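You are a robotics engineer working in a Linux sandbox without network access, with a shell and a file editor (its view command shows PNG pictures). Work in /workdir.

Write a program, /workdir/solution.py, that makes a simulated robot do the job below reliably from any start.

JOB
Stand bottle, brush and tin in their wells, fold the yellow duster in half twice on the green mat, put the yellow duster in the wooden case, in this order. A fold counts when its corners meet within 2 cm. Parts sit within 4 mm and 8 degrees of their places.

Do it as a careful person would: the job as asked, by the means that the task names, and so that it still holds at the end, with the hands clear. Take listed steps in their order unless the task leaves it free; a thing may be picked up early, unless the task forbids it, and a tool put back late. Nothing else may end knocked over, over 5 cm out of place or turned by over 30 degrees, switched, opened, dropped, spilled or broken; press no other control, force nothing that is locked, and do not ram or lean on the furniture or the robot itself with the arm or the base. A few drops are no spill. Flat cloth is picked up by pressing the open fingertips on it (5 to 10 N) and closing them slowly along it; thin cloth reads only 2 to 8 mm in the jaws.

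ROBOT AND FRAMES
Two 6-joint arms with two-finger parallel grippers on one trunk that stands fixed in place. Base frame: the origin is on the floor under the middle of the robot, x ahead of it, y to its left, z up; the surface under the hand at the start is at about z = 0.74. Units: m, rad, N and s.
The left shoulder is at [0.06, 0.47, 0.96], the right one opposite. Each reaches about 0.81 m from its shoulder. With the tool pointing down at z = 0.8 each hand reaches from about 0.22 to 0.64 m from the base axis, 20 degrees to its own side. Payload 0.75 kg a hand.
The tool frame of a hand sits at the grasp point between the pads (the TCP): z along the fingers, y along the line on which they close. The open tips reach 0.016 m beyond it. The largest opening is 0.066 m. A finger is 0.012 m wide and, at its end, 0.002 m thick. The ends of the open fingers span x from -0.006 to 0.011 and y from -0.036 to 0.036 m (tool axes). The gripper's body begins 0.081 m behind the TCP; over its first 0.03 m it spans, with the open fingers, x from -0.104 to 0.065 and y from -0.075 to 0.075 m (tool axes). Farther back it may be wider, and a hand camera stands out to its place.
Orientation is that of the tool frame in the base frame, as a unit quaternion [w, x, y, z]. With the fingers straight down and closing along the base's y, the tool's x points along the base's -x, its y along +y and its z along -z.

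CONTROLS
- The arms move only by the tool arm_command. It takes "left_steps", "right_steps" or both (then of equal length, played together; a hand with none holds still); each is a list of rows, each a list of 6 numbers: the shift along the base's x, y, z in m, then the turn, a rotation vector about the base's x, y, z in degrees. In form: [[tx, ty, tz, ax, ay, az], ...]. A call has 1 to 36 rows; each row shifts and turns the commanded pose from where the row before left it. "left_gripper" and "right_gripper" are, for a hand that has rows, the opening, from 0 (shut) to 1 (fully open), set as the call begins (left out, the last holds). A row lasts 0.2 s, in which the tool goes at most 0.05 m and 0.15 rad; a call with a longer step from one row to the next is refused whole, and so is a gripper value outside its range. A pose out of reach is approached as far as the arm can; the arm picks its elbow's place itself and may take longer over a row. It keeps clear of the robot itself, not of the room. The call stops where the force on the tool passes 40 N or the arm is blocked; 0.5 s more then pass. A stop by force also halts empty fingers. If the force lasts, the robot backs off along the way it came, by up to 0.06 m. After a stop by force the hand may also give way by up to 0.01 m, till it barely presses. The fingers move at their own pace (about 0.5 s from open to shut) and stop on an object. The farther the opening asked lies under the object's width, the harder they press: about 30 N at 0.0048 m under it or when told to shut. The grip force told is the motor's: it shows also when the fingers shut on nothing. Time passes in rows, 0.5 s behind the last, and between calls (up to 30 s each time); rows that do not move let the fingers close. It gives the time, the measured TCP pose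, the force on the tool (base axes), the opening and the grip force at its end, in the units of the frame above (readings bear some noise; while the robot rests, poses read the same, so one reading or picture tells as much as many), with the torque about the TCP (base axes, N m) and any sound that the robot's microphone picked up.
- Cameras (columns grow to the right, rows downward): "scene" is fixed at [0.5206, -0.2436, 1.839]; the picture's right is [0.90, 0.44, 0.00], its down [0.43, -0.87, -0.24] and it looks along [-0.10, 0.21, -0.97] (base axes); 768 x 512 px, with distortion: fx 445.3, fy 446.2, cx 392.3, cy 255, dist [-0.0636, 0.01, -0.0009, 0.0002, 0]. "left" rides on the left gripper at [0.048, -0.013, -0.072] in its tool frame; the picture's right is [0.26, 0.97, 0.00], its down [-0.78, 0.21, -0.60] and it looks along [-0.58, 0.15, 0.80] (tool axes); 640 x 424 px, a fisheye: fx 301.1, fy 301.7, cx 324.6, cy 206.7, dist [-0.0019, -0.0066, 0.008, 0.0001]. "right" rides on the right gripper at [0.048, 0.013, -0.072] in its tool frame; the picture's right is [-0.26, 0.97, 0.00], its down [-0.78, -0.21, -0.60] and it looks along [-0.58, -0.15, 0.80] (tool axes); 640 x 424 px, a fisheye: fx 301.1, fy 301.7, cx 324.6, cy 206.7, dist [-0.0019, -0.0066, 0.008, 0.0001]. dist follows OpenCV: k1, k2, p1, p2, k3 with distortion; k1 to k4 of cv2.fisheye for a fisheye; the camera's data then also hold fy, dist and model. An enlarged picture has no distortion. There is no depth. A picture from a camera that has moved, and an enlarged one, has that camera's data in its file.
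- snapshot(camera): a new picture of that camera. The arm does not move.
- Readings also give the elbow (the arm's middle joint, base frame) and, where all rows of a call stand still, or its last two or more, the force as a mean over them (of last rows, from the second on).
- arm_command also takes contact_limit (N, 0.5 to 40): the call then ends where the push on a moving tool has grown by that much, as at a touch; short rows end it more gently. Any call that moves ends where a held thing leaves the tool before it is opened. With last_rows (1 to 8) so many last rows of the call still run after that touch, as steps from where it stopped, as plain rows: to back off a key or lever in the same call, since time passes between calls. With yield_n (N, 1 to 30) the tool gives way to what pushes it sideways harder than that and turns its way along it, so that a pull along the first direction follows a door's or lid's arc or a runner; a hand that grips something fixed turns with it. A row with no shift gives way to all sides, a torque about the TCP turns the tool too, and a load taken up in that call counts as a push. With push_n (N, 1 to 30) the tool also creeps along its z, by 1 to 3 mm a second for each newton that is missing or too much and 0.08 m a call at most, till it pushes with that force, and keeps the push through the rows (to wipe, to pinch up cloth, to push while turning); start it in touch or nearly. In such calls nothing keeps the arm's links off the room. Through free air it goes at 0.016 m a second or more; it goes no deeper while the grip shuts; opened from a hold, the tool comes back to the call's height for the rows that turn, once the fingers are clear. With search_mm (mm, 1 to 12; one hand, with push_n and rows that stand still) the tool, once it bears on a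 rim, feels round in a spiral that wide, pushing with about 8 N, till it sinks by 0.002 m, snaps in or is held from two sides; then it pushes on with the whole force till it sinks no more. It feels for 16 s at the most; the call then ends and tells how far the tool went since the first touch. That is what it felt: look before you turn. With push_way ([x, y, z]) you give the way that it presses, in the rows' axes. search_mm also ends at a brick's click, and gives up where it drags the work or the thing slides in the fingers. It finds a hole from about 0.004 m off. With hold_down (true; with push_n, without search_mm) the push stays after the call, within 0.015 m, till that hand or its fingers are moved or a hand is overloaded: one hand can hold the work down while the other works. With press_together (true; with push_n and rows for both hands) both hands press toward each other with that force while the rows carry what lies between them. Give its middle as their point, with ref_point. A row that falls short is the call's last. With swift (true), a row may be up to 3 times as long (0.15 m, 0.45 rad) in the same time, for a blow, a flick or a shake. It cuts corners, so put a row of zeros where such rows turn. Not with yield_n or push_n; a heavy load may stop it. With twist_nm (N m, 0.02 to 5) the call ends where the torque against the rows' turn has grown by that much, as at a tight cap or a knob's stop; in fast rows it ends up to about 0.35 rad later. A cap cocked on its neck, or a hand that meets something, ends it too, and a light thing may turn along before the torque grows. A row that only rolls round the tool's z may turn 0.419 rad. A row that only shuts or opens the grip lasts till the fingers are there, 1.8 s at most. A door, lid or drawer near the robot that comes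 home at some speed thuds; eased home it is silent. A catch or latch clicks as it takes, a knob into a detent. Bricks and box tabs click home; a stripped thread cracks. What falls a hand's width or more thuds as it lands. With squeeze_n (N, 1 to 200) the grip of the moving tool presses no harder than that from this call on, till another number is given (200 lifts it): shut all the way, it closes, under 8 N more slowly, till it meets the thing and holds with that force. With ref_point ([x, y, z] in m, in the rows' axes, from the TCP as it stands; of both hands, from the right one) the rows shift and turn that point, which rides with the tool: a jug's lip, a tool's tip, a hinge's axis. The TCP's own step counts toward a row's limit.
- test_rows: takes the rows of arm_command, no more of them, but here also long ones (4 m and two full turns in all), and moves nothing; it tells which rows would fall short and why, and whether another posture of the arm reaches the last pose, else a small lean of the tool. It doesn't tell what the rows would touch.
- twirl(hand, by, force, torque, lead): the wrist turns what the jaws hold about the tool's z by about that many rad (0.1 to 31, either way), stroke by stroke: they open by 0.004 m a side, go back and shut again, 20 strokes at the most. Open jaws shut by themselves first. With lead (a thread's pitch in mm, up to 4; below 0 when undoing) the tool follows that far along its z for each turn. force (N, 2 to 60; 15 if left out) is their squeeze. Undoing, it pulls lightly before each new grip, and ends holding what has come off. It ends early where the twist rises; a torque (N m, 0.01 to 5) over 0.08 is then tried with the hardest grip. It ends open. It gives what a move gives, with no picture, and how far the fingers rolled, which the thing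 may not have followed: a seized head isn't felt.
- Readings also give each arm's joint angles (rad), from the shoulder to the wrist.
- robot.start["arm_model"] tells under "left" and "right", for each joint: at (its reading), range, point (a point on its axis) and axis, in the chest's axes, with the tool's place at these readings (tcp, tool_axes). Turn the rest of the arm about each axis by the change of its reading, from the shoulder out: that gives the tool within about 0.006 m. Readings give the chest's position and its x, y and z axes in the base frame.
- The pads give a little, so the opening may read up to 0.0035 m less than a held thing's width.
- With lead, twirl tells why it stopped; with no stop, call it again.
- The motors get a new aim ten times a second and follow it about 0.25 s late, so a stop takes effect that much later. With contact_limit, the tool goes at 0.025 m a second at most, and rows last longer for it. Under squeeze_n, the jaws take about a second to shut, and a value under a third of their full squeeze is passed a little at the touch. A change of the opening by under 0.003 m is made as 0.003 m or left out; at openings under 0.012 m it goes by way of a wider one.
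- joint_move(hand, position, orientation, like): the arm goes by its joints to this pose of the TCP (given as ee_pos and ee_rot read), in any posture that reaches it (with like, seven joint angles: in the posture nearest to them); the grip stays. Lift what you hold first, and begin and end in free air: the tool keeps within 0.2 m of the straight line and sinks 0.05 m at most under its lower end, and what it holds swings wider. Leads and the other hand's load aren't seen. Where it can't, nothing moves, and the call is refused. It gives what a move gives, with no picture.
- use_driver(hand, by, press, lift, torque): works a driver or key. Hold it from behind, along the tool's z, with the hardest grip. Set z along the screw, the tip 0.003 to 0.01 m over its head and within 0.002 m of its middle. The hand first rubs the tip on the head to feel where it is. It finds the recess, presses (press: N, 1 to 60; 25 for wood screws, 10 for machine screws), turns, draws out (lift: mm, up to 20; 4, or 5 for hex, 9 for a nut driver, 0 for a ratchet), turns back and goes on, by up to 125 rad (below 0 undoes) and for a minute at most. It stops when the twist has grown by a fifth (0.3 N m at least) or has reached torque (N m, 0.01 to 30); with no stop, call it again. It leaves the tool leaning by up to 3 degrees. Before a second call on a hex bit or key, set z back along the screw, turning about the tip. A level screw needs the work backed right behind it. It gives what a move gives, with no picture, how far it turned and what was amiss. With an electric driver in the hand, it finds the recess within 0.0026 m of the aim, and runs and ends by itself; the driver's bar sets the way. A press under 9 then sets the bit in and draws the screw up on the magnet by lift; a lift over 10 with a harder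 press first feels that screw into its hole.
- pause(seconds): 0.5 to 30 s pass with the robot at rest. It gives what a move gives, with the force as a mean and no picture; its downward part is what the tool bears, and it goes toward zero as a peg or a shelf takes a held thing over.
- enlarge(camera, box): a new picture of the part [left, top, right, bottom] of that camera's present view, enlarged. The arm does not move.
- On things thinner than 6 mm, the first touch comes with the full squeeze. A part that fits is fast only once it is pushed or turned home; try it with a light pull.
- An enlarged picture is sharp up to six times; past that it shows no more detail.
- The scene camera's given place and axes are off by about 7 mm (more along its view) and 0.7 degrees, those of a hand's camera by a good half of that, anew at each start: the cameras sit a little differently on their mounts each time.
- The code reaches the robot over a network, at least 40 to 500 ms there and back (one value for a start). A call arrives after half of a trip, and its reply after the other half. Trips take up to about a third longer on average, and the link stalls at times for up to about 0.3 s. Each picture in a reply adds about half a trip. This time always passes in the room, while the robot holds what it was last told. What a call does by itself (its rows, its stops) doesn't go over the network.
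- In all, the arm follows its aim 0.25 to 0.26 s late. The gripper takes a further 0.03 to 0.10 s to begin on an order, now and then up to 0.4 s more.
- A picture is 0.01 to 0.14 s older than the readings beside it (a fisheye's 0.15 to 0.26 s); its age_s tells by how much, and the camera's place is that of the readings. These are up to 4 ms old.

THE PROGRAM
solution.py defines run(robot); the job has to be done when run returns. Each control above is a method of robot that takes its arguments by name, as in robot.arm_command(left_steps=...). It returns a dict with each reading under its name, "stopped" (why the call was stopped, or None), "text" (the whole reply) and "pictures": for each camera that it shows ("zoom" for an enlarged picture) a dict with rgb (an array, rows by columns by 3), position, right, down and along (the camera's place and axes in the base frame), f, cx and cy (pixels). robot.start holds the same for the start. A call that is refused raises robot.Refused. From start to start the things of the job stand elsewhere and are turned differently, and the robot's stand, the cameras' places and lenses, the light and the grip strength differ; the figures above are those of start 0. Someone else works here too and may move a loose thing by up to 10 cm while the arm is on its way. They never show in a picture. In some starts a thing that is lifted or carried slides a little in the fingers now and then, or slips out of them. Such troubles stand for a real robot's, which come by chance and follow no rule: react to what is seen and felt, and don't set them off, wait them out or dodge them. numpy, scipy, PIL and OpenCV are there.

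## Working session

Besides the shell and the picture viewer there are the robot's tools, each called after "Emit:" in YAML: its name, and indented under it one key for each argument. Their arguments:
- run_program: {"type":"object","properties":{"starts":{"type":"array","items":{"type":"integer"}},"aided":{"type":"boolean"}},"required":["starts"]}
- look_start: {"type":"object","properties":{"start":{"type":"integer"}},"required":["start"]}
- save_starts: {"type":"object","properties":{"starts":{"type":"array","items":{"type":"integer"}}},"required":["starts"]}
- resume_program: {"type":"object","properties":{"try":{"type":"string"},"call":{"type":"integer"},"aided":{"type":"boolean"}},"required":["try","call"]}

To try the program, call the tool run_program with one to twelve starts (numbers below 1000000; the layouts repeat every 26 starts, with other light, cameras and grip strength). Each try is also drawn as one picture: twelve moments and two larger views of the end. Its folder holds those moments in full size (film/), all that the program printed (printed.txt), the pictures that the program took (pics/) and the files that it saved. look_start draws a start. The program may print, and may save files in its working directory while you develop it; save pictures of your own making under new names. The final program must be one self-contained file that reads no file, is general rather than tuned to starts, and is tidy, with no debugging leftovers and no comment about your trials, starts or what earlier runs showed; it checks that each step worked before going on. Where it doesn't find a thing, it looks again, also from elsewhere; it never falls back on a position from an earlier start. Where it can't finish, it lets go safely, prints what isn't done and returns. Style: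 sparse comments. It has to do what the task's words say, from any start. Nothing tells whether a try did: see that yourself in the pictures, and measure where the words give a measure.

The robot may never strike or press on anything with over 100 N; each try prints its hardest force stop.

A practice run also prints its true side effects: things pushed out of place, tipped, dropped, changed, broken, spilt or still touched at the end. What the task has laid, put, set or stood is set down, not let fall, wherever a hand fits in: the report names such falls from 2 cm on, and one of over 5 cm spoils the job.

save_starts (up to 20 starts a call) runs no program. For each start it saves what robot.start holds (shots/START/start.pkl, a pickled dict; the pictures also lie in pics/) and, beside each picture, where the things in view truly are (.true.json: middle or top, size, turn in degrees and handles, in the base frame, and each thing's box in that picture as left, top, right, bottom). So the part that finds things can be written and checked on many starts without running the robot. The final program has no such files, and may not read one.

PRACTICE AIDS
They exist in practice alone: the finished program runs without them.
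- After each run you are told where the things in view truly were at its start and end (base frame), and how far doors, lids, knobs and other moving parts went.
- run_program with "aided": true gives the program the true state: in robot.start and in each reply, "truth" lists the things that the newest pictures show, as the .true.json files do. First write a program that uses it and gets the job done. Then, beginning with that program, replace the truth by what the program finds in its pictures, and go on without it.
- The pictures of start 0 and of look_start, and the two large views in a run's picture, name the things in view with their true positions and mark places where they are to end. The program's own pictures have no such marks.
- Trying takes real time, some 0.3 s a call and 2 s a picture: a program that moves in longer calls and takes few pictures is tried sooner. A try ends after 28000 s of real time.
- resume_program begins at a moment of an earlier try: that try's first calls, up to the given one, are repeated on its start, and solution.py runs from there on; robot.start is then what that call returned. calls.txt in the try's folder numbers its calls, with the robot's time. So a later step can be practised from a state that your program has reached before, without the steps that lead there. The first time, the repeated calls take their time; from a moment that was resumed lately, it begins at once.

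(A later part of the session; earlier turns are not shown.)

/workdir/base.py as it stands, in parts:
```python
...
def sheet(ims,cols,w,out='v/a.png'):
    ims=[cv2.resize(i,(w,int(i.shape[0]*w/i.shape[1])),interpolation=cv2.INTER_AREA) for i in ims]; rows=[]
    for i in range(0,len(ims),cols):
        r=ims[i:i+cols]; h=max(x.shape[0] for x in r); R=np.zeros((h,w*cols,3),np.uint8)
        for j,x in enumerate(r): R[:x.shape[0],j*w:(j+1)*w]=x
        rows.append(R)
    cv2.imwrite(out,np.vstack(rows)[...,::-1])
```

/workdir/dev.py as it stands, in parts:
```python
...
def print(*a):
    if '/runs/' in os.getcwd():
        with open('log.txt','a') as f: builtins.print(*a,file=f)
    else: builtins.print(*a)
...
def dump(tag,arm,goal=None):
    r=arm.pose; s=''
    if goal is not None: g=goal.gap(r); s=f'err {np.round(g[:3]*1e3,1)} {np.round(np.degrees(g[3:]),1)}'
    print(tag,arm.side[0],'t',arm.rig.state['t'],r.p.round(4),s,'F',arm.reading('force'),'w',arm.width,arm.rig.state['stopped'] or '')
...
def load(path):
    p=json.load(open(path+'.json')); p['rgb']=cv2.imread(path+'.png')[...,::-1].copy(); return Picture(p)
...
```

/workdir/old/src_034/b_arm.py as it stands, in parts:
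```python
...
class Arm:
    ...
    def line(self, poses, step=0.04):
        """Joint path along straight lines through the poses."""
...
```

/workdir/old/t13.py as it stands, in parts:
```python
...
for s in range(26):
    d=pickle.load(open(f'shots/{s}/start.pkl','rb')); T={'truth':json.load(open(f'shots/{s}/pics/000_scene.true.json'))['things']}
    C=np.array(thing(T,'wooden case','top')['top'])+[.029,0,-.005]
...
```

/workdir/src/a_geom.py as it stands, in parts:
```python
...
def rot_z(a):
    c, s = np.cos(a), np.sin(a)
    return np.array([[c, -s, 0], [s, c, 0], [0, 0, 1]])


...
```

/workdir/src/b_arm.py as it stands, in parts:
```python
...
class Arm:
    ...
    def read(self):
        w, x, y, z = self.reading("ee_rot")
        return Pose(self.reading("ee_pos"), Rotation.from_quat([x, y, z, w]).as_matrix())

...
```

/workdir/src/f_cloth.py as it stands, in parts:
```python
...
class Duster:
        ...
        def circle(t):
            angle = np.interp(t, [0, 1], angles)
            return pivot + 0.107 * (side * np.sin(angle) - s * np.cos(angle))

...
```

```bash
cd /workdir; cat e28.py; echo ----; cat r1.py; echo ----; cat e29.py; echo ---; cat lg.py zm.sh show.py mont.py base.py; ls runs | tail -3; python3 -c "
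import json;print(json.dumps(json.load(open('shots/0/pics/000_scene.true.json')))[:2500])"
```

```text
ALL=[(0,2),(3,2),(1,2)]
def servo(self,arm,watcher,G,s,v):
    rig=self.rig; y=heading(s); seen=False
    for i in range(4):
        pic=watcher.look(); o=Outline(pic,G+(v-s)*.06,.16)
        if i==0:
            c,t=o.square(G,(-s,v))
            if c is not None: G=c
            k=true_corners(rig); print('G',c is not None,mm(G-k[2],y)[:2],mm(k[1]-k[2],y)[:2])
        f=o.edge(G-s*self.FOLD+v*.025,-s); side=self.SIDE-(arm.tip-G)@v
        keep(pic,f'w{i}',true=rig.true,s=s,v=v,target=G,tip=arm.tip)
        if f is None or i==3 or (abs(f)<.0015 and abs(side)<.003): break
        arm.follow([arm.aim+s*np.clip(1.5*f,-.006,.025)+v*side],.005,rest=1)
    print('servo',i,f and round(f*1e3),mm(arm.tip-G,y)); gaps(rig,'held',y,ALL); keep(arm.look(),'o1',true=rig.true)
    return G
def sweep(d,G,s,v,z):
    R=d.rig.right; e=unit(s-v); ax=tool_axes(heading(e)+np.pi/2,.1); at=lambda a,h:R.reach(G+e*a+UP*h,ax)
    d.rig.travel({R:at(-.06,.08)},grips={R:0}); R.follow([at(-.06,.035)],.02); R.follow([at(-.05,z+.004),at(-.04,z)],.005); R.follow([at(.005,z),at(.015,z+.03)],.008); R.follow([at(.015,.08)])
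def transport(d,K,h,case,mode):
    rig=d.rig; L=rig.left; g=flat(h); dep=.028
    rig.travel({L:L.reach(K+g*dep,tool_axes(h,.1))+UP*.05},grips={L:.066},rest=1); k=d.find_corner(L,K,-g); K=K if k is None else k; p=K+g*dep
    d.scoop({L:L.reach(p,tool_axes(h,.1),.066)},.066); rig.lift([L],.04); gaps(rig,'up',h+EIGHTH,ALL)
    c=case+[-.029,0,.005]; r=.09-dep
    if mode==0:   # straight in, then pivot
        e=np.pi*.75; route=[(c+[.0,-.14,.05],-1.3),(c+[0,-.06,.055],-1.4),(c+[0,.02,.045],-1.4),(c+[-.015,.06,.035],-1.2),(c+[-.05,.06,.02],-.85),(c+[-.055,.057,.008],-.8)]
    elif mode==1: # hang
        e=np.pi*.75; t=flat(e); route=[(p+UP*.11-g*0,h),(p+g*.03+UP*.21,h),(c-t*.09+UP*.21,-.8),(c-t*.085+UP*.165,-.8),(c-t*.035+UP*.13,-.8),(c+t*.02+UP*.07,-.8),(c+t*(r+.005)+UP*.025,-.8),(c+t*(r+.01)+UP*.008,-.8)]
    else:
        t=flat(np.pi*.7); route=[(c-t*.16+UP*.06,-1.2),(c-t*.07+UP*.07,-1),(c+UP*.06,-.9),(c+t*(r+.005)+UP*.03,-.85),(c+t*(r+.012)+UP*.008,-.85)]
    L.follow([L.reach(q,tool_axes(a,.1)) for q,a in route],.015); pass
    L.grip(.04,4); L.follow([L.aim+UP*.02,L.aim+UP*.07],.01); rig.park(L); gaps(rig,'CASE',-.15,ALL); rig.look(cube(c,[.14,.14,0]))
def run(robot):
    rig,case=surveyed(robot); L,R=rig.arms
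    V=[2,8,10,3,13,22,28,34,36,29,39,48].index(START); print('variant',V)
    home=np.array([.42,.38,TABLE]); slide(rig,case,home); d=Duster(rig)
    d.SLACK,d.WIDE=[(.008,.01),(.02,.004),(.032,-.003)][V%3]; d.FOLD=[.135,.130][V//3%2]; d.SIDE=.018; z=[.009,.013][V//6]
    yaw,k=d.overview(np.array([.5,-.17,TABLE]),.33).box(0)
    below,yaw=d.first_fold(k,yaw); gaps(rig,'e1',yaw,[(0,3),(1,2)])
    for a in rig.arms: keep(a.look(),'f'+a.side,true=rig.true,below=below[a],yaw=yaw)
    m=(below[L]+below[R])/2+flat(yaw)*.06
    yaw,k=d.overview(m,.22).box(yaw)
    G,s,v=d.second_fold(k[0],k[1]); m=G+(v-s)*.062; gaps(rig,'e2',heading(s),ALL); keep(L.look(),'x',true=rig.true); rig.aside(L)
    sweep(d,G,s,v,z); o=d.overview(m,.11); gaps(rig,'sw',heading(s),ALL)
    yaw,k=o.box(heading(s))
    transport(d,k[0],heading(k[2]-k[0]),home,2*(V%2))
----
def ridge_pose(a,m,across,half,tilt,lean=0,lead=None,width=0):
    """across: unit vector from the right hand to the left one"""
    p=m+across*a.sign*half; R=tool_axes(heading(-across*a.sign),tilt)
    if lean: R=rot(np.cross(UP,lead)*lean)@R
    return a.reach(p,R,width)
def ridge_take(rig,arms,m,across,half,tilt,op,depth):
    G={a:ridge_pose(a,m+UP*.002,across,half,tilt,width=op) for a in arms}
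    rig.travel({a:P+UP*.08+across*a.sign*.04 for a,P in G.items()},grips={a:op for a in arms}); f0=[a.reading('force')[2] for a in arms]
    rig.land(G,depth); F=[round(a.reading('force')[2]-f) for a,f in zip(arms,f0)]; e=[mm(a.tip-m-across*a.sign*half,heading(across)) for a in arms]
    for _ in range(3):
        rig.nudge({a:np.zeros(3) for a in arms},7,0,grips={a:0 for a in arms},squeeze_n=30)
        if max(a.width for a in arms)<.014: break
    for a in arms: a.resync(); keep(a.look(),'take%s%d'%(a.side,half>.1))
    print('take F',F,e,[round(a.width*1e3,1) for a in arms])
def ridge_lay(rig,arms,m,across,half,tilt,drop,end,across2,lead,lean,pull=.02):
    go=lambda pts,step,**k: rig.move({a:[ridge_pose(a,p,c,half,tilt,l,lead) for p,c,l in pts] for a in arms},step,**k)
    go([(m+UP*.02,across,0)],.008,free=False); go([(m+UP*(drop+.025),across,0)],.015); 
    o=end-lead*(drop+pull); k=true_corners(rig); print('hang',((k[:,2]-TABLE)*1e3).round().astype(int).tolist())
    go([((m+o)/2+UP*(drop+.025),unit(across+across2),0),(o-lead*.03+UP*(drop+.025),across2,0)],.02,rest=4)
    go([(o+lead*x+UP*z,across2,lean*l) for x,z,l in [(0,drop,0),(.035,drop-.02,.1),(drop*.55+pull,drop*.55,.5),(drop*.85+pull,drop*.25,.9),(drop+pull,.012,1)]],.015)
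    rig.play({a:[a.q]*3 for a in arms},grips={a:.018 for a in arms})
    rig.move({a:[a.aim+across2*a.sign*.035+UP*.004,a.aim+across2*a.sign*.05+UP*.06] for a in arms},.01,False); rig.aside()
----
ALL=[(0,3),(1,3),(2,3)]
def run(robot):
    rig,case=surveyed(robot); L,R=rig.arms
    V=[2,8,10,28,34,36,60,86,112,138,3,13].index(START); print('variant',V)
    op1=[.04,.025][V%2]; op2=[.066,.045,.03][V%3]; depth=[.004,.006][V//6]; solo=V in(4,9)
    slide(rig,case,np.array([.44,.4,TABLE])); rig.aside()
    k=true_corners(rig)*[1,1,0]+UP*TABLE; A,B,C,D=k; across=unit(A+D-B-C); m=k.mean(0); half=norm(A+D-B-C)/4-.014
    ridge_take(rig,rig.arms,m,across,half,.25,op1,depth)
    v=flat(np.radians(125)); s=np.cross(v,UP); end=np.array([.35,.02,TABLE])
    ridge_lay(rig,rig.arms,m,across,half-.003,.25,.1265-op1/2,end,s,v,.5)
    gaps(rig,'e1',heading(s),[(0,3),(1,2)]); o=Outline(rig.look(cube(end-v*.06,[.17,.17,0])),end-v*.06,.22)
    k=rig.true*[1,1,0]+UP*TABLE; A,B,C,D=k; s=unit(A+D-B-C); v=np.cross(UP,s); M=k.mean(0); w=o.edge(M+v*.12,v); print('width',w and round(120+w*1e3))
    if max(norm(A-D),norm(B-C))>.04: return
    w+=.12; m=M+v*w/2; half=w/2-.014; arms=[L] if solo else rig.arms
    if solo: half=0
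    ridge_take(rig,arms,m,v,half,.2 if solo else .6,op2,depth)
    v2=flat(np.radians(110)); lead=np.cross(UP,v2); end=np.array([.36,-.03,TABLE])
    ridge_lay(rig,arms,m,v,half,.2 if solo else .6,.1445-op2/2,end,v2,lead,.4)
    gaps(rig,'e2',heading(-lead),ALL); rig.look(cube(end-lead*.06,[.12,.12,0]))
---
import sys,re,glob,os
run=sys.argv[1]; skip=tuple(sys.argv[2].split(',')) if len(sys.argv)>2 else ('@',)
rows=[]
for d in glob.glob(f'runs/{run}_start*'):
    out=[]
    for l in open(d+'/log.txt'):
        l=l.strip()
        if ' top ' in l: l=re.sub(r' w \[.*\]\] top 0\.',' z',l).replace(' open','')
        if l.startswith(skip): continue
        l=l.replace(', ',',').replace('],[',';').replace('[','').replace(']','')
        out.append(l[:230] if not l.startswith('STOP') else l[:45])
    m=re.search(r'variant (\d+)',' '.join(out)); rows.append((int(m.group(1)) if m else 0,d.split('start')[1]+' '+'|'.join(out)))
for _,r in sorted(rows): print(r)
# zm.sh RUN "idx list (from the end, 1=last)" cols width starts...
r=$1; ix=$2; c=$3; w=$4; shift 4; f=""
for i in $ix; do for s in "$@"; do f="$f $(ls runs/${r}_start$s/pics/*zoom.png | tail -$i | head -1)"; done; done
python3 mont.py v/a.png $c $w $f
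import sys; exec(open('base.py').read())
run=sys.argv[1]; names=sys.argv[2].split(','); w=int(sys.argv[3]); ims=[]
for n in names:
    for s in sys.argv[4:]:
        try:
            p,d=fetch(f'runs/{run}_start{s}/{n}.pkl'); im=((p.rgb/255.)**.8*255).astype(np.uint8)
            if 'true' in d:
                for k,c in zip(d['true'],[(255,0,0),(0,0,255),(0,255,255),(255,0,255)]): cv2.circle(im,tuple(p.project(k).round().astype(int).tolist()),3,c,-1)
        except FileNotFoundError: im=np.zeros((424,640,3),np.uint8)
        cv2.putText(im,s+n,(5,20),0,.7,(255,255,255),2); ims.append(im)
sheet(ims,len(sys.argv)-4,w)
import sys
from PIL import Image, ImageDraw
def mont(out, files, cols=3, w=512):
    ims=[Image.open(f).convert('RGB') for f in files]
    ims=[im.resize((w,int(im.height*w/im.width)),Image.LANCZOS) for im in ims]
    rows=[ims[i:i+cols] for i in range(0,len(ims),cols)]
    H=sum(max(im.height for im in r) for r in rows)
    W=Image.new('RGB',(w*cols,H)); y=0; k=0
    for r in rows:
        for i,im in enumerate(r):
            ImageDraw.Draw(im).text((4,4),files[k].split('/')[-1],fill=(255,0,255)); k+=1
            W.paste(im,(i*w,y))
        y+=max(im.height for im in r)
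    W.save(out)
if __name__=='__main__':
    mont(sys.argv[1],sys.argv[4:],int(sys.argv[2]),int(sys.argv[3]))
for _f in sorted(__import__('glob').glob('src/[a-y]_*.py'))+['dev.py']: exec(open('/workdir/'+_f).read())
np.set_printoptions(linewidth=200,suppress=True,precision=4)
def draw(pic,shape,pose,hidden=None,im=None,k=1):
    if im is None: im=cv2.resize(pic.rgb,None,fx=k,fy=k,interpolation=cv2.INTER_CUBIC)
    pts,uv,n,step=seen_edges(pic,shape,pose,hidden)
    if len(uv)==0: return im
    off=match_edges(cv2.GaussianBlur(pic.rgb.astype(np.float32),(0,0),.7),uv,n,step,2.5)
    for p,o in zip(uv,off): cv2.circle(im,tuple(np.round(((p+.5)*k-.5)*8).astype(int)),9,(0,255,255) if abs(o)<1 else (255,0,255),-1,cv2.LINE_AA,3)
    return im
def sheet(ims,cols,w,out='v/a.png'):
    ims=[cv2.resize(i,(w,int(i.shape[0]*w/i.shape[1])),interpolation=cv2.INTER_AREA) for i in ims]; rows=[]
    for i in range(0,len(ims),cols):
        r=ims[i:i+cols]; h=max(x.shape[0] for x in r); R=np.zeros((h,w*cols,3),np.uint8)
        for j,x in enumerate(r): R[:x.shape[0],j*w:(j+1)*w]=x
        rows.append(R)
    cv2.imwrite(out,np.vstack(rows)[...,::-1])
038_start60
038_start8
038_start86
{"time_s": 0.0, "things": [{"name": "fluid bottle", "centre": [0.514, 0.292, 0.782], "size": [0.032, 0.032, 0.084], "yaw": -84.0, "tilt": 0, "foot_top_z": [0.74, 0.824], "box": [473, 159, 490, 181]}, {"name": "record brush", "centre": [0.303, 0.301, 0.759], "size": [0.08, 0.03, 0.038], "yaw": 68.0, "tilt": 0, "foot_top_z": [0.74, 0.778], "box": [397, 123, 425, 153]}, {"name": "putty tin", "centre": [0.591, 0.306, 0.757], "size": [0.04, 0.04, 0.034], "yaw": -131.0, "tilt": 0, "foot_top_z": [0.74, 0.774], "box": [501, 171, 519, 190]}, {"name": "yellow duster", "centre": [0.525, -0.204, 0.74], "corners": [[0.382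, -0.331, 0.741], [0.634, -0.359, 0.741], [0.659, -0.071, 0.743], [0.407, -0.043, 0.741]], "top_z": 0.743, "own_corners": [[0.407, -0.043, 0.741], [0.382, -0.331, 0.741], [0.634, -0.359, 0.741], [0.659, -0.071, 0.743]], "lies_open": 1.0, "box": [328, 269, 476, 428]}, {"name": "green mat", "top": [0.435, -0.03, 0.74], "size": [0.7, 0.53], "yaw": 90.0}, {"name": "wooden case", "top": [0.496, 0.11, 0.745], "size": [0.196, 0.188], "yaw": -90.0}, {"name": "wooden case", "centre": [0.525, 0.11, 0.755], "size": [0.21, 0.26, 0.03], "yaw": -90.0, "tilt": 0, "foot_top_z": [0.74, 0.77], "box": [403, 178, 520, 294]}]}
```

View /workdir/start0/pics/000_scene.png

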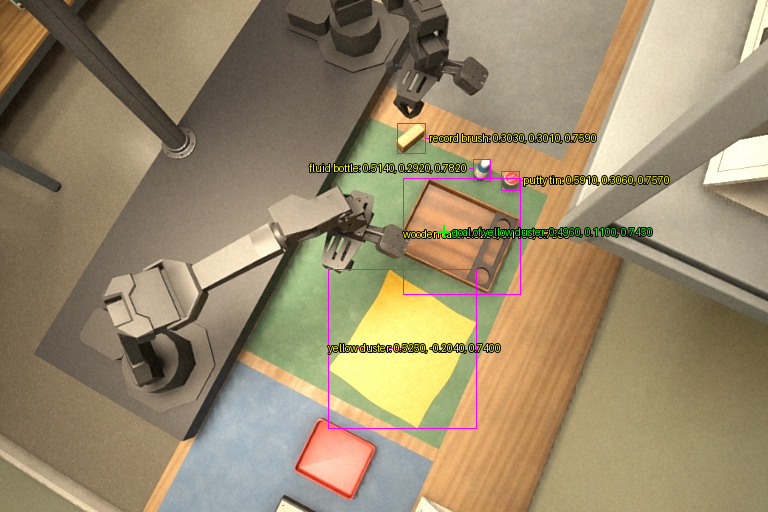

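```bash
cd /workdir; ls old; cat old/cm.py | head -80; ls runs/038_start2; cat runs/038_start2/printed.txt | head -20; python3 lg.py 038 | cut -c1-330
```

```text
bx.sh
cl.py
cl2.py
cl3.py
cl4.py
cl5.py
cl6.py
cl7.py
cl8.py
cl9.py
cm.py
e1.py
e10.py
e11.py
e12.py
e13.py
e14.py
e15.py
e16.py
e17.py
e18.py
e19.py
e2.py
e20.py
e21.py
e22.py
e23.py
e24.py
e25.py
e26.py
e3.py
e4.py
e5.py
e6.py
e7.py
e8.py
e9.py
src_034
t1.py
t10.py
t11.py
t12.py
t13.py
t14.py
t15.py
t16.py
t17.py
t18.py
t19.py
t2.py
t20.py
t21.py
t22.py
t23.py
t24.py
t25.py
t26.py
t27.py
t28.py
t3.py
t4.py
t5.py
t6.py
t7.py
t8.py
t9.py
def tip_points(R,width=0):
    return np.array([[x,s*width/2,.016] for x in (-.0015,.0085) for s in (-1,1)])@R.T
def on_tips(p,R,width=0):
    t=tip_points(R,width); return Pose(p-np.r_[t.mean(0)[:2],t[:,2].min()],R)
def touch_point(a,width=None):
    P=a.pose; t=tip_points(P.R,a.width if width is None else width); return P.p+np.r_[t.mean(0)[:2],t[:,2].min()]
def nudge(rig,gaps,n=2,rest=1,grips=None,**kw):
    gaps={a:np.r_[g,np.zeros(6-len(g))] for a,g in gaps.items()}
    n=max(n,int(max(max(norm(g[:3])/.04,norm(g[3:])/.12) for g in gaps.values()))+1)
    rows={a.side+'_steps':[list(map(float,np.r_[g[:3],np.degrees(g[3:])]/n))]*n+[[0]*6]*rest for a,g in gaps.items()}
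    kw.update({a.side+'_gripper':float(np.clip(w/FULL_OPEN,0,1)) for a,w in (grips or {}).items()})
    rig.state=rig.robot.arm_command(**rows,**kw)
    for a,g in gaps.items(): a.command=a.command.nudged(g); a.q=inverse(a.side,a.aim.nudged(g))
    if rig.state['stopped']:
        print('STOP',rig.state['stopped'][:70])
        for a in gaps: a.resync()
    return rig.state['stopped']
def land(rig,goals,depth,grips=None):
    for a in goals: a.rebase()
    both(rig,{a:[P+UP*.035,P+UP*.014] for a,P in goals.items()},grips=grips)
    for a in goals: a.rebase()
    both(rig,{a:[P+UP*.012,P+UP*.004] for a,P in goals.items()},.004)
    for a in goals: a.rebase()
    f0={a:a.reading('force')[2] for a in goals}
    nudge(rig,{a:a.pose.gap(P-UP*depth) for a,P in goals.items()},3,2)
    return [round(a.reading('force')[2]-f0[a]) for a in goals]
def lift_off(rig,arms,z=.05):
    for a in arms: a.q=a.joints
    both(rig,{a:[a.aim+UP*.004,a.aim+UP*.012] for a in arms},.004); both(rig,{a:[a.aim+UP*z] for a in arms},.02)
def press_drag(rig,goals,moves,depth):
    F=land(rig,goals,depth,{a:0 for a in goals}); end={a:a.pose.p+moves[a] for a in goals}; z=[round((touch_point(a)[2]-TABLE)*1e3,1) for a in goals]; n=0
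    for n in range(5):
        left={a:(end[a]-a.pose.p)*[1,1,0] for a in goals}
        if max(map(norm,left.values()))<.0015: break
        nudge(rig,left,3,1)
    print('pd F',F,'z',z,n,[round(norm((end[a]-a.pose.p)[:2])*1e3) for a in goals])
def gaps(rig,tag,s,pairs):
    truth(rig,rig.left,''); errs(rig,tag,heading(s),pairs)
def aside(rig,*arms):
    for _ in range(3):
        if not rig.travel({a:Pose([.3,a.sign*.5,.98],tool_axes(-a.sign*.3)) for a in arms or rig.arms}): break
        print('STOP aside',rig.state['stopped'][30:70])
def reachable(arm,p,R):
    out=np.cross(UP,flat(heading(SHOULDER[arm.side]-p))); best=None
    for t in sorted(np.arange(-.4,.85,.025),key=abs):
        P=on_tips(p,rot(out*t)@R); s=slack(inverse(arm.side,P))
        if s>.12: return P
        if best is None or s>best[0]: best=s,P
    print('out of reach',arm.side,p,round(best[0],2)); return best[1]
def take_corner(rig,a,p,R,op,depth=.003):
    P=on_tips(p,R,op); F=land(rig,{a:P},depth,{a:op})
    for _ in range(3):
        nudge(rig,{a:np.zeros(3)},7,0,{a:0},squeeze_n=30)
        if a.width<.012: break
    print('scoop F',F,'z%.1f'%((touch_point(a)[2]-TABLE)*1e3),a.width); a.resync()
def peel_path(a,p,M,s,v,R0,R1,r,phi,end,n=12):
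    out=[]; w=v*np.cos(phi)+UP*np.sin(phi); a0=np.arctan2((p-M)@v,-(p-M)@s); a1=np.arctan2((end-M)@v,-(end-M)@s)
    on=lambda th:M+r*(w*np.sin(th)-s*np.cos(th))
    for t in np.linspace(0,1,n+1)[1:]:
        q=on(a0+(a1-a0)*t)+(p-on(a0))*max(0,1-t*3)+(end-on(a1))*max(0,t*3-2)+s*.025*np.sin(min(t*2,1)*np.pi)
        Q=reachable(a,q,Pose(p,R0).toward(Pose(p,R1),min(1,t*1.15)).R); out.append(Q+UP*max(0,.012-lowest(Q)))
    return out
calls.txt
film
film.png
log.txt
pics
printed.txt
solution.py
takeleft0.pkl
takeleft1.pkl
takeright0.pkl
takeright1.pkl
2 variant 0|take F 5,7 -2,0,2;0,1,-1 2.3,2.3|hang 26,25,23,32|e1 8,-1,-4;6,4,-1|width 116|take F 4,6 -5,-4,3;-1,-2,1 6.7,2.1|hang 1,1,39,35|e2 37,35,0;14,24,-4;-17,-48,-4 max 100/100
8 variant 1|take F 2,4 -4,-2,2;0,2,-3 0.0,0.0|hang 1,1,1,3|e1 -231,94,-2;-230,92,0|width 118
10 variant 2|take F 2,7 -2,-3,3;1,2,0 0.0,2.2|hang 1,34,47,3|e1 60,208,-2;101,-17,14|width None
28 variant 3|take F 7,7 -3,-1,1;1,-2,-2 0.0,0.3|STOP row 3 (right hand): the held thing left |hang 1,1,1,3|e1 -234,79,-2;-234,77,0|width 119
34 variant 4|take F 1,3 -4,-1,1;-1,-1,-2 0.0,0.0|hang 1,1,1,3|e1 -235,88,-2;-231,85,0|width 115
36 variant 5|take F 5,6 -1,-3,1;1,-1,1 0.0,0.0|hang 1,1,1,3|e1 -186,174,-2;-180,166,0|width 115
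60 variant 6|take F 6,6 -2,-1,0;1,-4,0 2.3,0.0|hang 26,1,1,31|e1 42,10,0;-172,100,0|width 92
86 variant 7|take F 5,7 -1,-5,-1;1,0,-2 0.0,0.0|hang 1,1,1,3|e1 -233,86,-2;-230,84,0|width 118
112 variant 8|take F 6,8 -1,-1,0;1,3,-2 2.2,2.2|hang 20,22,20,25|e1 5,-6,-4;2,5,-1|width 119|take F 2,6 -5,-6,0;0,-4,0 0.0,8.2|hang 1,4,40,46|e2 67,40,-57;-133,-94,-57;-2,11,-7 max 240/240
138 variant 9|take F 6,4 -1,1,0;1,-1,-2 0.0,1.2|hang 1,1,1,3|e1 -230,92,-2;-228,91,0|width 121
3 variant 10|take F 2,7 -2,-2,2;1,0,1 0.0,3.0|hang 1,29,43,3|e1 -34,184,-2;-14,6,1|width None
13 variant 11|take F 5,11 -2,-2,2;1,0,1 0.0,6.7|hang 1,70,66,3|e1 -40,148,-2;4,-11,1|width None
```

```bash
cd /workdir/old; for f in cl*.py; do echo "== $f: $(grep -o '^def [a-z0-9_]*' $f | cut -c5- | tr '\n' ' ')"; done; for i in $(seq 5 26); do f=e$i.py; echo "== $f: $(grep -o '^def [a-z0-9_]*' $f | cut -c5- | tr '\n' ' ') :: $(grep -o '[a-z_0-9]*fold[a-z0-9_]*(\|peel[a-z0-9_]*(' $f | sort -u | tr '\n' ' ')"; done; cat cl5.py | cut -c1-260 | head -40
```

```text
== cl.py: yellowness outline quad tip_pose reach_pose both pinch zs truth rolled trial 
== cl2.py: hand_sight tip_pose reach_pose roll_for both near press shut pinch report zs truth aside drag scoop corner_scoop edge_scoop carry slack 
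== cl3.py: leaning take let_go errs 
== cl4.py: slide keyed lean_pose open_up fold1 flip carry_in 
== cl5.py: clearances margins leant plan edge_take take_head drape_path carry_edge 
== cl6.py: tipz level_roll edge_take heights carry_edge edge_take carry_edge fold1 
== cl7.py: raw jog settle2 fold1 glide close_on edge_take corner_take fold2 carry_case close_on edge_take corner_take 
== cl8.py: tips side_shot step_take flip2 low_drag 
== cl9.py: lowest scoop_at tilt_flip_path fold1 
== e5.py: run  :: 
== e6.py: run  :: 
== e7.py: run  :: 
== e8.py: run  :: 
== e9.py: run  :: 
== e10.py: run  :: 
== e11.py: run  :: fold( 
== e12.py: run  :: fold( 
== e13.py: run  :: 
== e14.py: run  :: fold1( 
== e15.py: run  :: fold1( 
== e16.py: run  :: fold1( 
== e17.py: run  :: fold1( 
== e18.py: run  :: fold1( 
== e19.py: run  :: fold1( 
== e20.py: run  :: fold1( 
== e21.py: run  :: fold1( fold2( 
== e22.py: run  :: fold1( fold2( 
== e23.py: run  :: fold1( 
== e24.py: ends run  :: fold1( 
== e25.py: run  :: fold1( 
== e26.py: run  :: fold1( peel_path( 
BOX=np.array([([-.04,-.075,-.15],[.04,.075,-.081]),([-.104,-.028,-.16],[0,.028,-.081]),([0,-.015,-.11],[.065,.025,-.065]),([-.017,-.05,-.081],[.035,.05,-.03]),([-.006,-.02,-.03],[.012,.02,.016]),([-.04,-.04,-.24],[.04,.04,-.15])])
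SKIN=np.vstack([np.stack(np.meshgrid(*[np.linspace(a,b,3) for a,b in zip(*bx)]),-1).reshape(-1,3) for bx in BOX])
def clearances(P,Q):
    out=[]
    for a,b in((P,Q),(Q,P)):
        p=((b.inv()@a)@SKIN)[:,None]; g=np.maximum(BOX[:,0]-p,p-BOX[:,1])
        out.append((norm(np.maximum(g,0))+np.minimum(g.max(-1),0)).reshape(6,-1).min(1))
    return np.concatenate(out)
def margins(side,P):
    q=inverse(side,P); return np.array([20*(.6011-norm(P@[0,0,-HAND]-SHOULDER[side])),2.95-q[2],q[4]-.28,2.15-q[4],2.9-abs(q[3]),2.9-abs(q[5]),1.25-q[1]])
def leant(p,h,x):
    R=rot([-x[2],x[1],0])@tool_axes(h+x[0]); return Pose(p-R@TIP,R)
def plan(points,heads,first,verbose=False):
    """points: n x 2 x 3, heads: n x 2, first: 2 x 3"""
    n=len(points); points=np.array(points); heads=np.broadcast_to(heads,(n,2))
    def local(i,x):
        P=[leant(points[i,j],heads[i,j],x[3*j:3*j+3]) for j in (0,1)]; w=np.vstack([p@SKIN[:81] for p in P])
        m=np.concatenate([margins(s,p) for s,p in zip(SHOULDER,P)])
        return np.r_[25*np.maximum(.04-clearances(*P),0),5*np.maximum(.14-m,0),40*max(0,TABLE+.03-w[:,2].min()),40*max(0,.02-np.maximum(w[:,0]-.18,w[:,2]-.83).min()),x*[.25,.08,.08,.25,.08,.08]]
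    D=np.kron(np.eye(n)-np.eye(n,k=-1),np.eye(6))*.25; b=np.r_[np.ravel(first),np.zeros(6*n-6)]*.25
    def f(x): return np.r_[np.concatenate([local(i,y) for i,y in enumerate(x.reshape(n,6))]),D@x-b]
    def jac(x):
        from scipy.linalg import block_diag
        out=[]
        for i,y in enumerate(x.reshape(n,6)):
            r=local(i,y); out.append(np.array([(local(i,y+e*1e-3)-r)*1e3 for e in np.eye(6)]).T)
        return np.vstack([block_diag(*out),D])
    x=least_squares(f,np.tile(np.ravel(first),n),jac,max_nfev=30).x.reshape(n,2,3)
    P=[[leant(points[i,j],heads[i,j],x[i,j]) for j in (0,1)] for i in range(n)]
    if verbose:
        for i in range(n): print(points[i,0].round(2),x[i].ravel().round(2),round(clearances(*P[i]).min(),3),np.array([margins(s,p).min() for s,p in zip(SHOULDER,P[i])]).round(2))
    return x
class Duo:
    def __init__(self,rig,tips,heads,yaw,keys,slack=0):
        self.rig=rig; self.keys=np.array(keys,float); self.heads=np.array(heads)-yaw; d=(tips[1]-tips[0])*[1,1,0]; self.span=(d-unit(d)*slack)@rot_z(yaw)
    def go(self,pts,step=.025,free=True,verbose=False):
        rig=self.rig; P=[[p,p+rot_z(y)@self.span] for p,y in pts]; H=[self.heads+y for p,y in pts]
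        x=plan(P,H,self.keys,verbose); self.keys=x[-1]
        if rig is None: return
        if free: [a.rebase() for a in rig.arms]
```

```bash
cd /workdir; cat > t2.py <<'E'
exec(open('base.py').read())
L=[]
for s in range(26):
    T=json.load(open(f'shots/{s}/pics/000_scene.true.json'))['things']; g=lambda n:next((t for t in T if t['name']==n and 'centre' in t),None)
    L.append({n:g(m) for n,m in dict(b='fluid bottle',r='record brush',t='putty tin',c='wooden case',d='yellow duster').items()})
pickle.dump(L,open('layouts.pkl','wb'))
ims=[]
for s,l in enumerate(L):
    im=np.full((260,330,3),235,np.uint8); P=lambda p:(int((0.6-p[1])*300),int((0.85-p[0])*300))
    def rect(c,h,yaw,col):
        k=np.array([[1,1,0],[1,-1,0],[-1,-1,0],[-1,1,0]])*np.r_[h,0]@rot_z(yaw).T+np.r_[c[:2],0]; cv2.fillConvexPoly(im,np.array([P(p) for p in k]),col)
    cv2.circle(im,P([.06,.47]),int(.595*300),(150,150,150),1); cv2.line(im,P([.18,1]),P([.18,-1]),(0,0,0),1)
    if l['c']: rect(l['c']['centre'],[.13,.105],0,(170,110,70))
    if l['d']: cv2.fillConvexPoly(im,np.array([P(p) for p in l['d']['own_corners']]),(240,220,60))
    if l['r']: rect(l['r']['centre'],[.04,.015],np.radians(l['r']['yaw']),(0,140,0))
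    if l['b']: cv2.circle(im,P(l['b']['centre']),5,(0,0,255),-1)
    if l['t']: cv2.circle(im,P(l['t']['centre']),6,(255,0,0),-1)
    cv2.putText(im,str(s),(5,20),0,.7,(0,0,0),2); ims.append(im[10:215]); 
    if not all(l.values()): print(s,[k for k in l if not l[k]])
sheet(ims,6,260)
E
python3 t2.py
```

```text
2 ['c']
3 ['c']
6 ['c']
```

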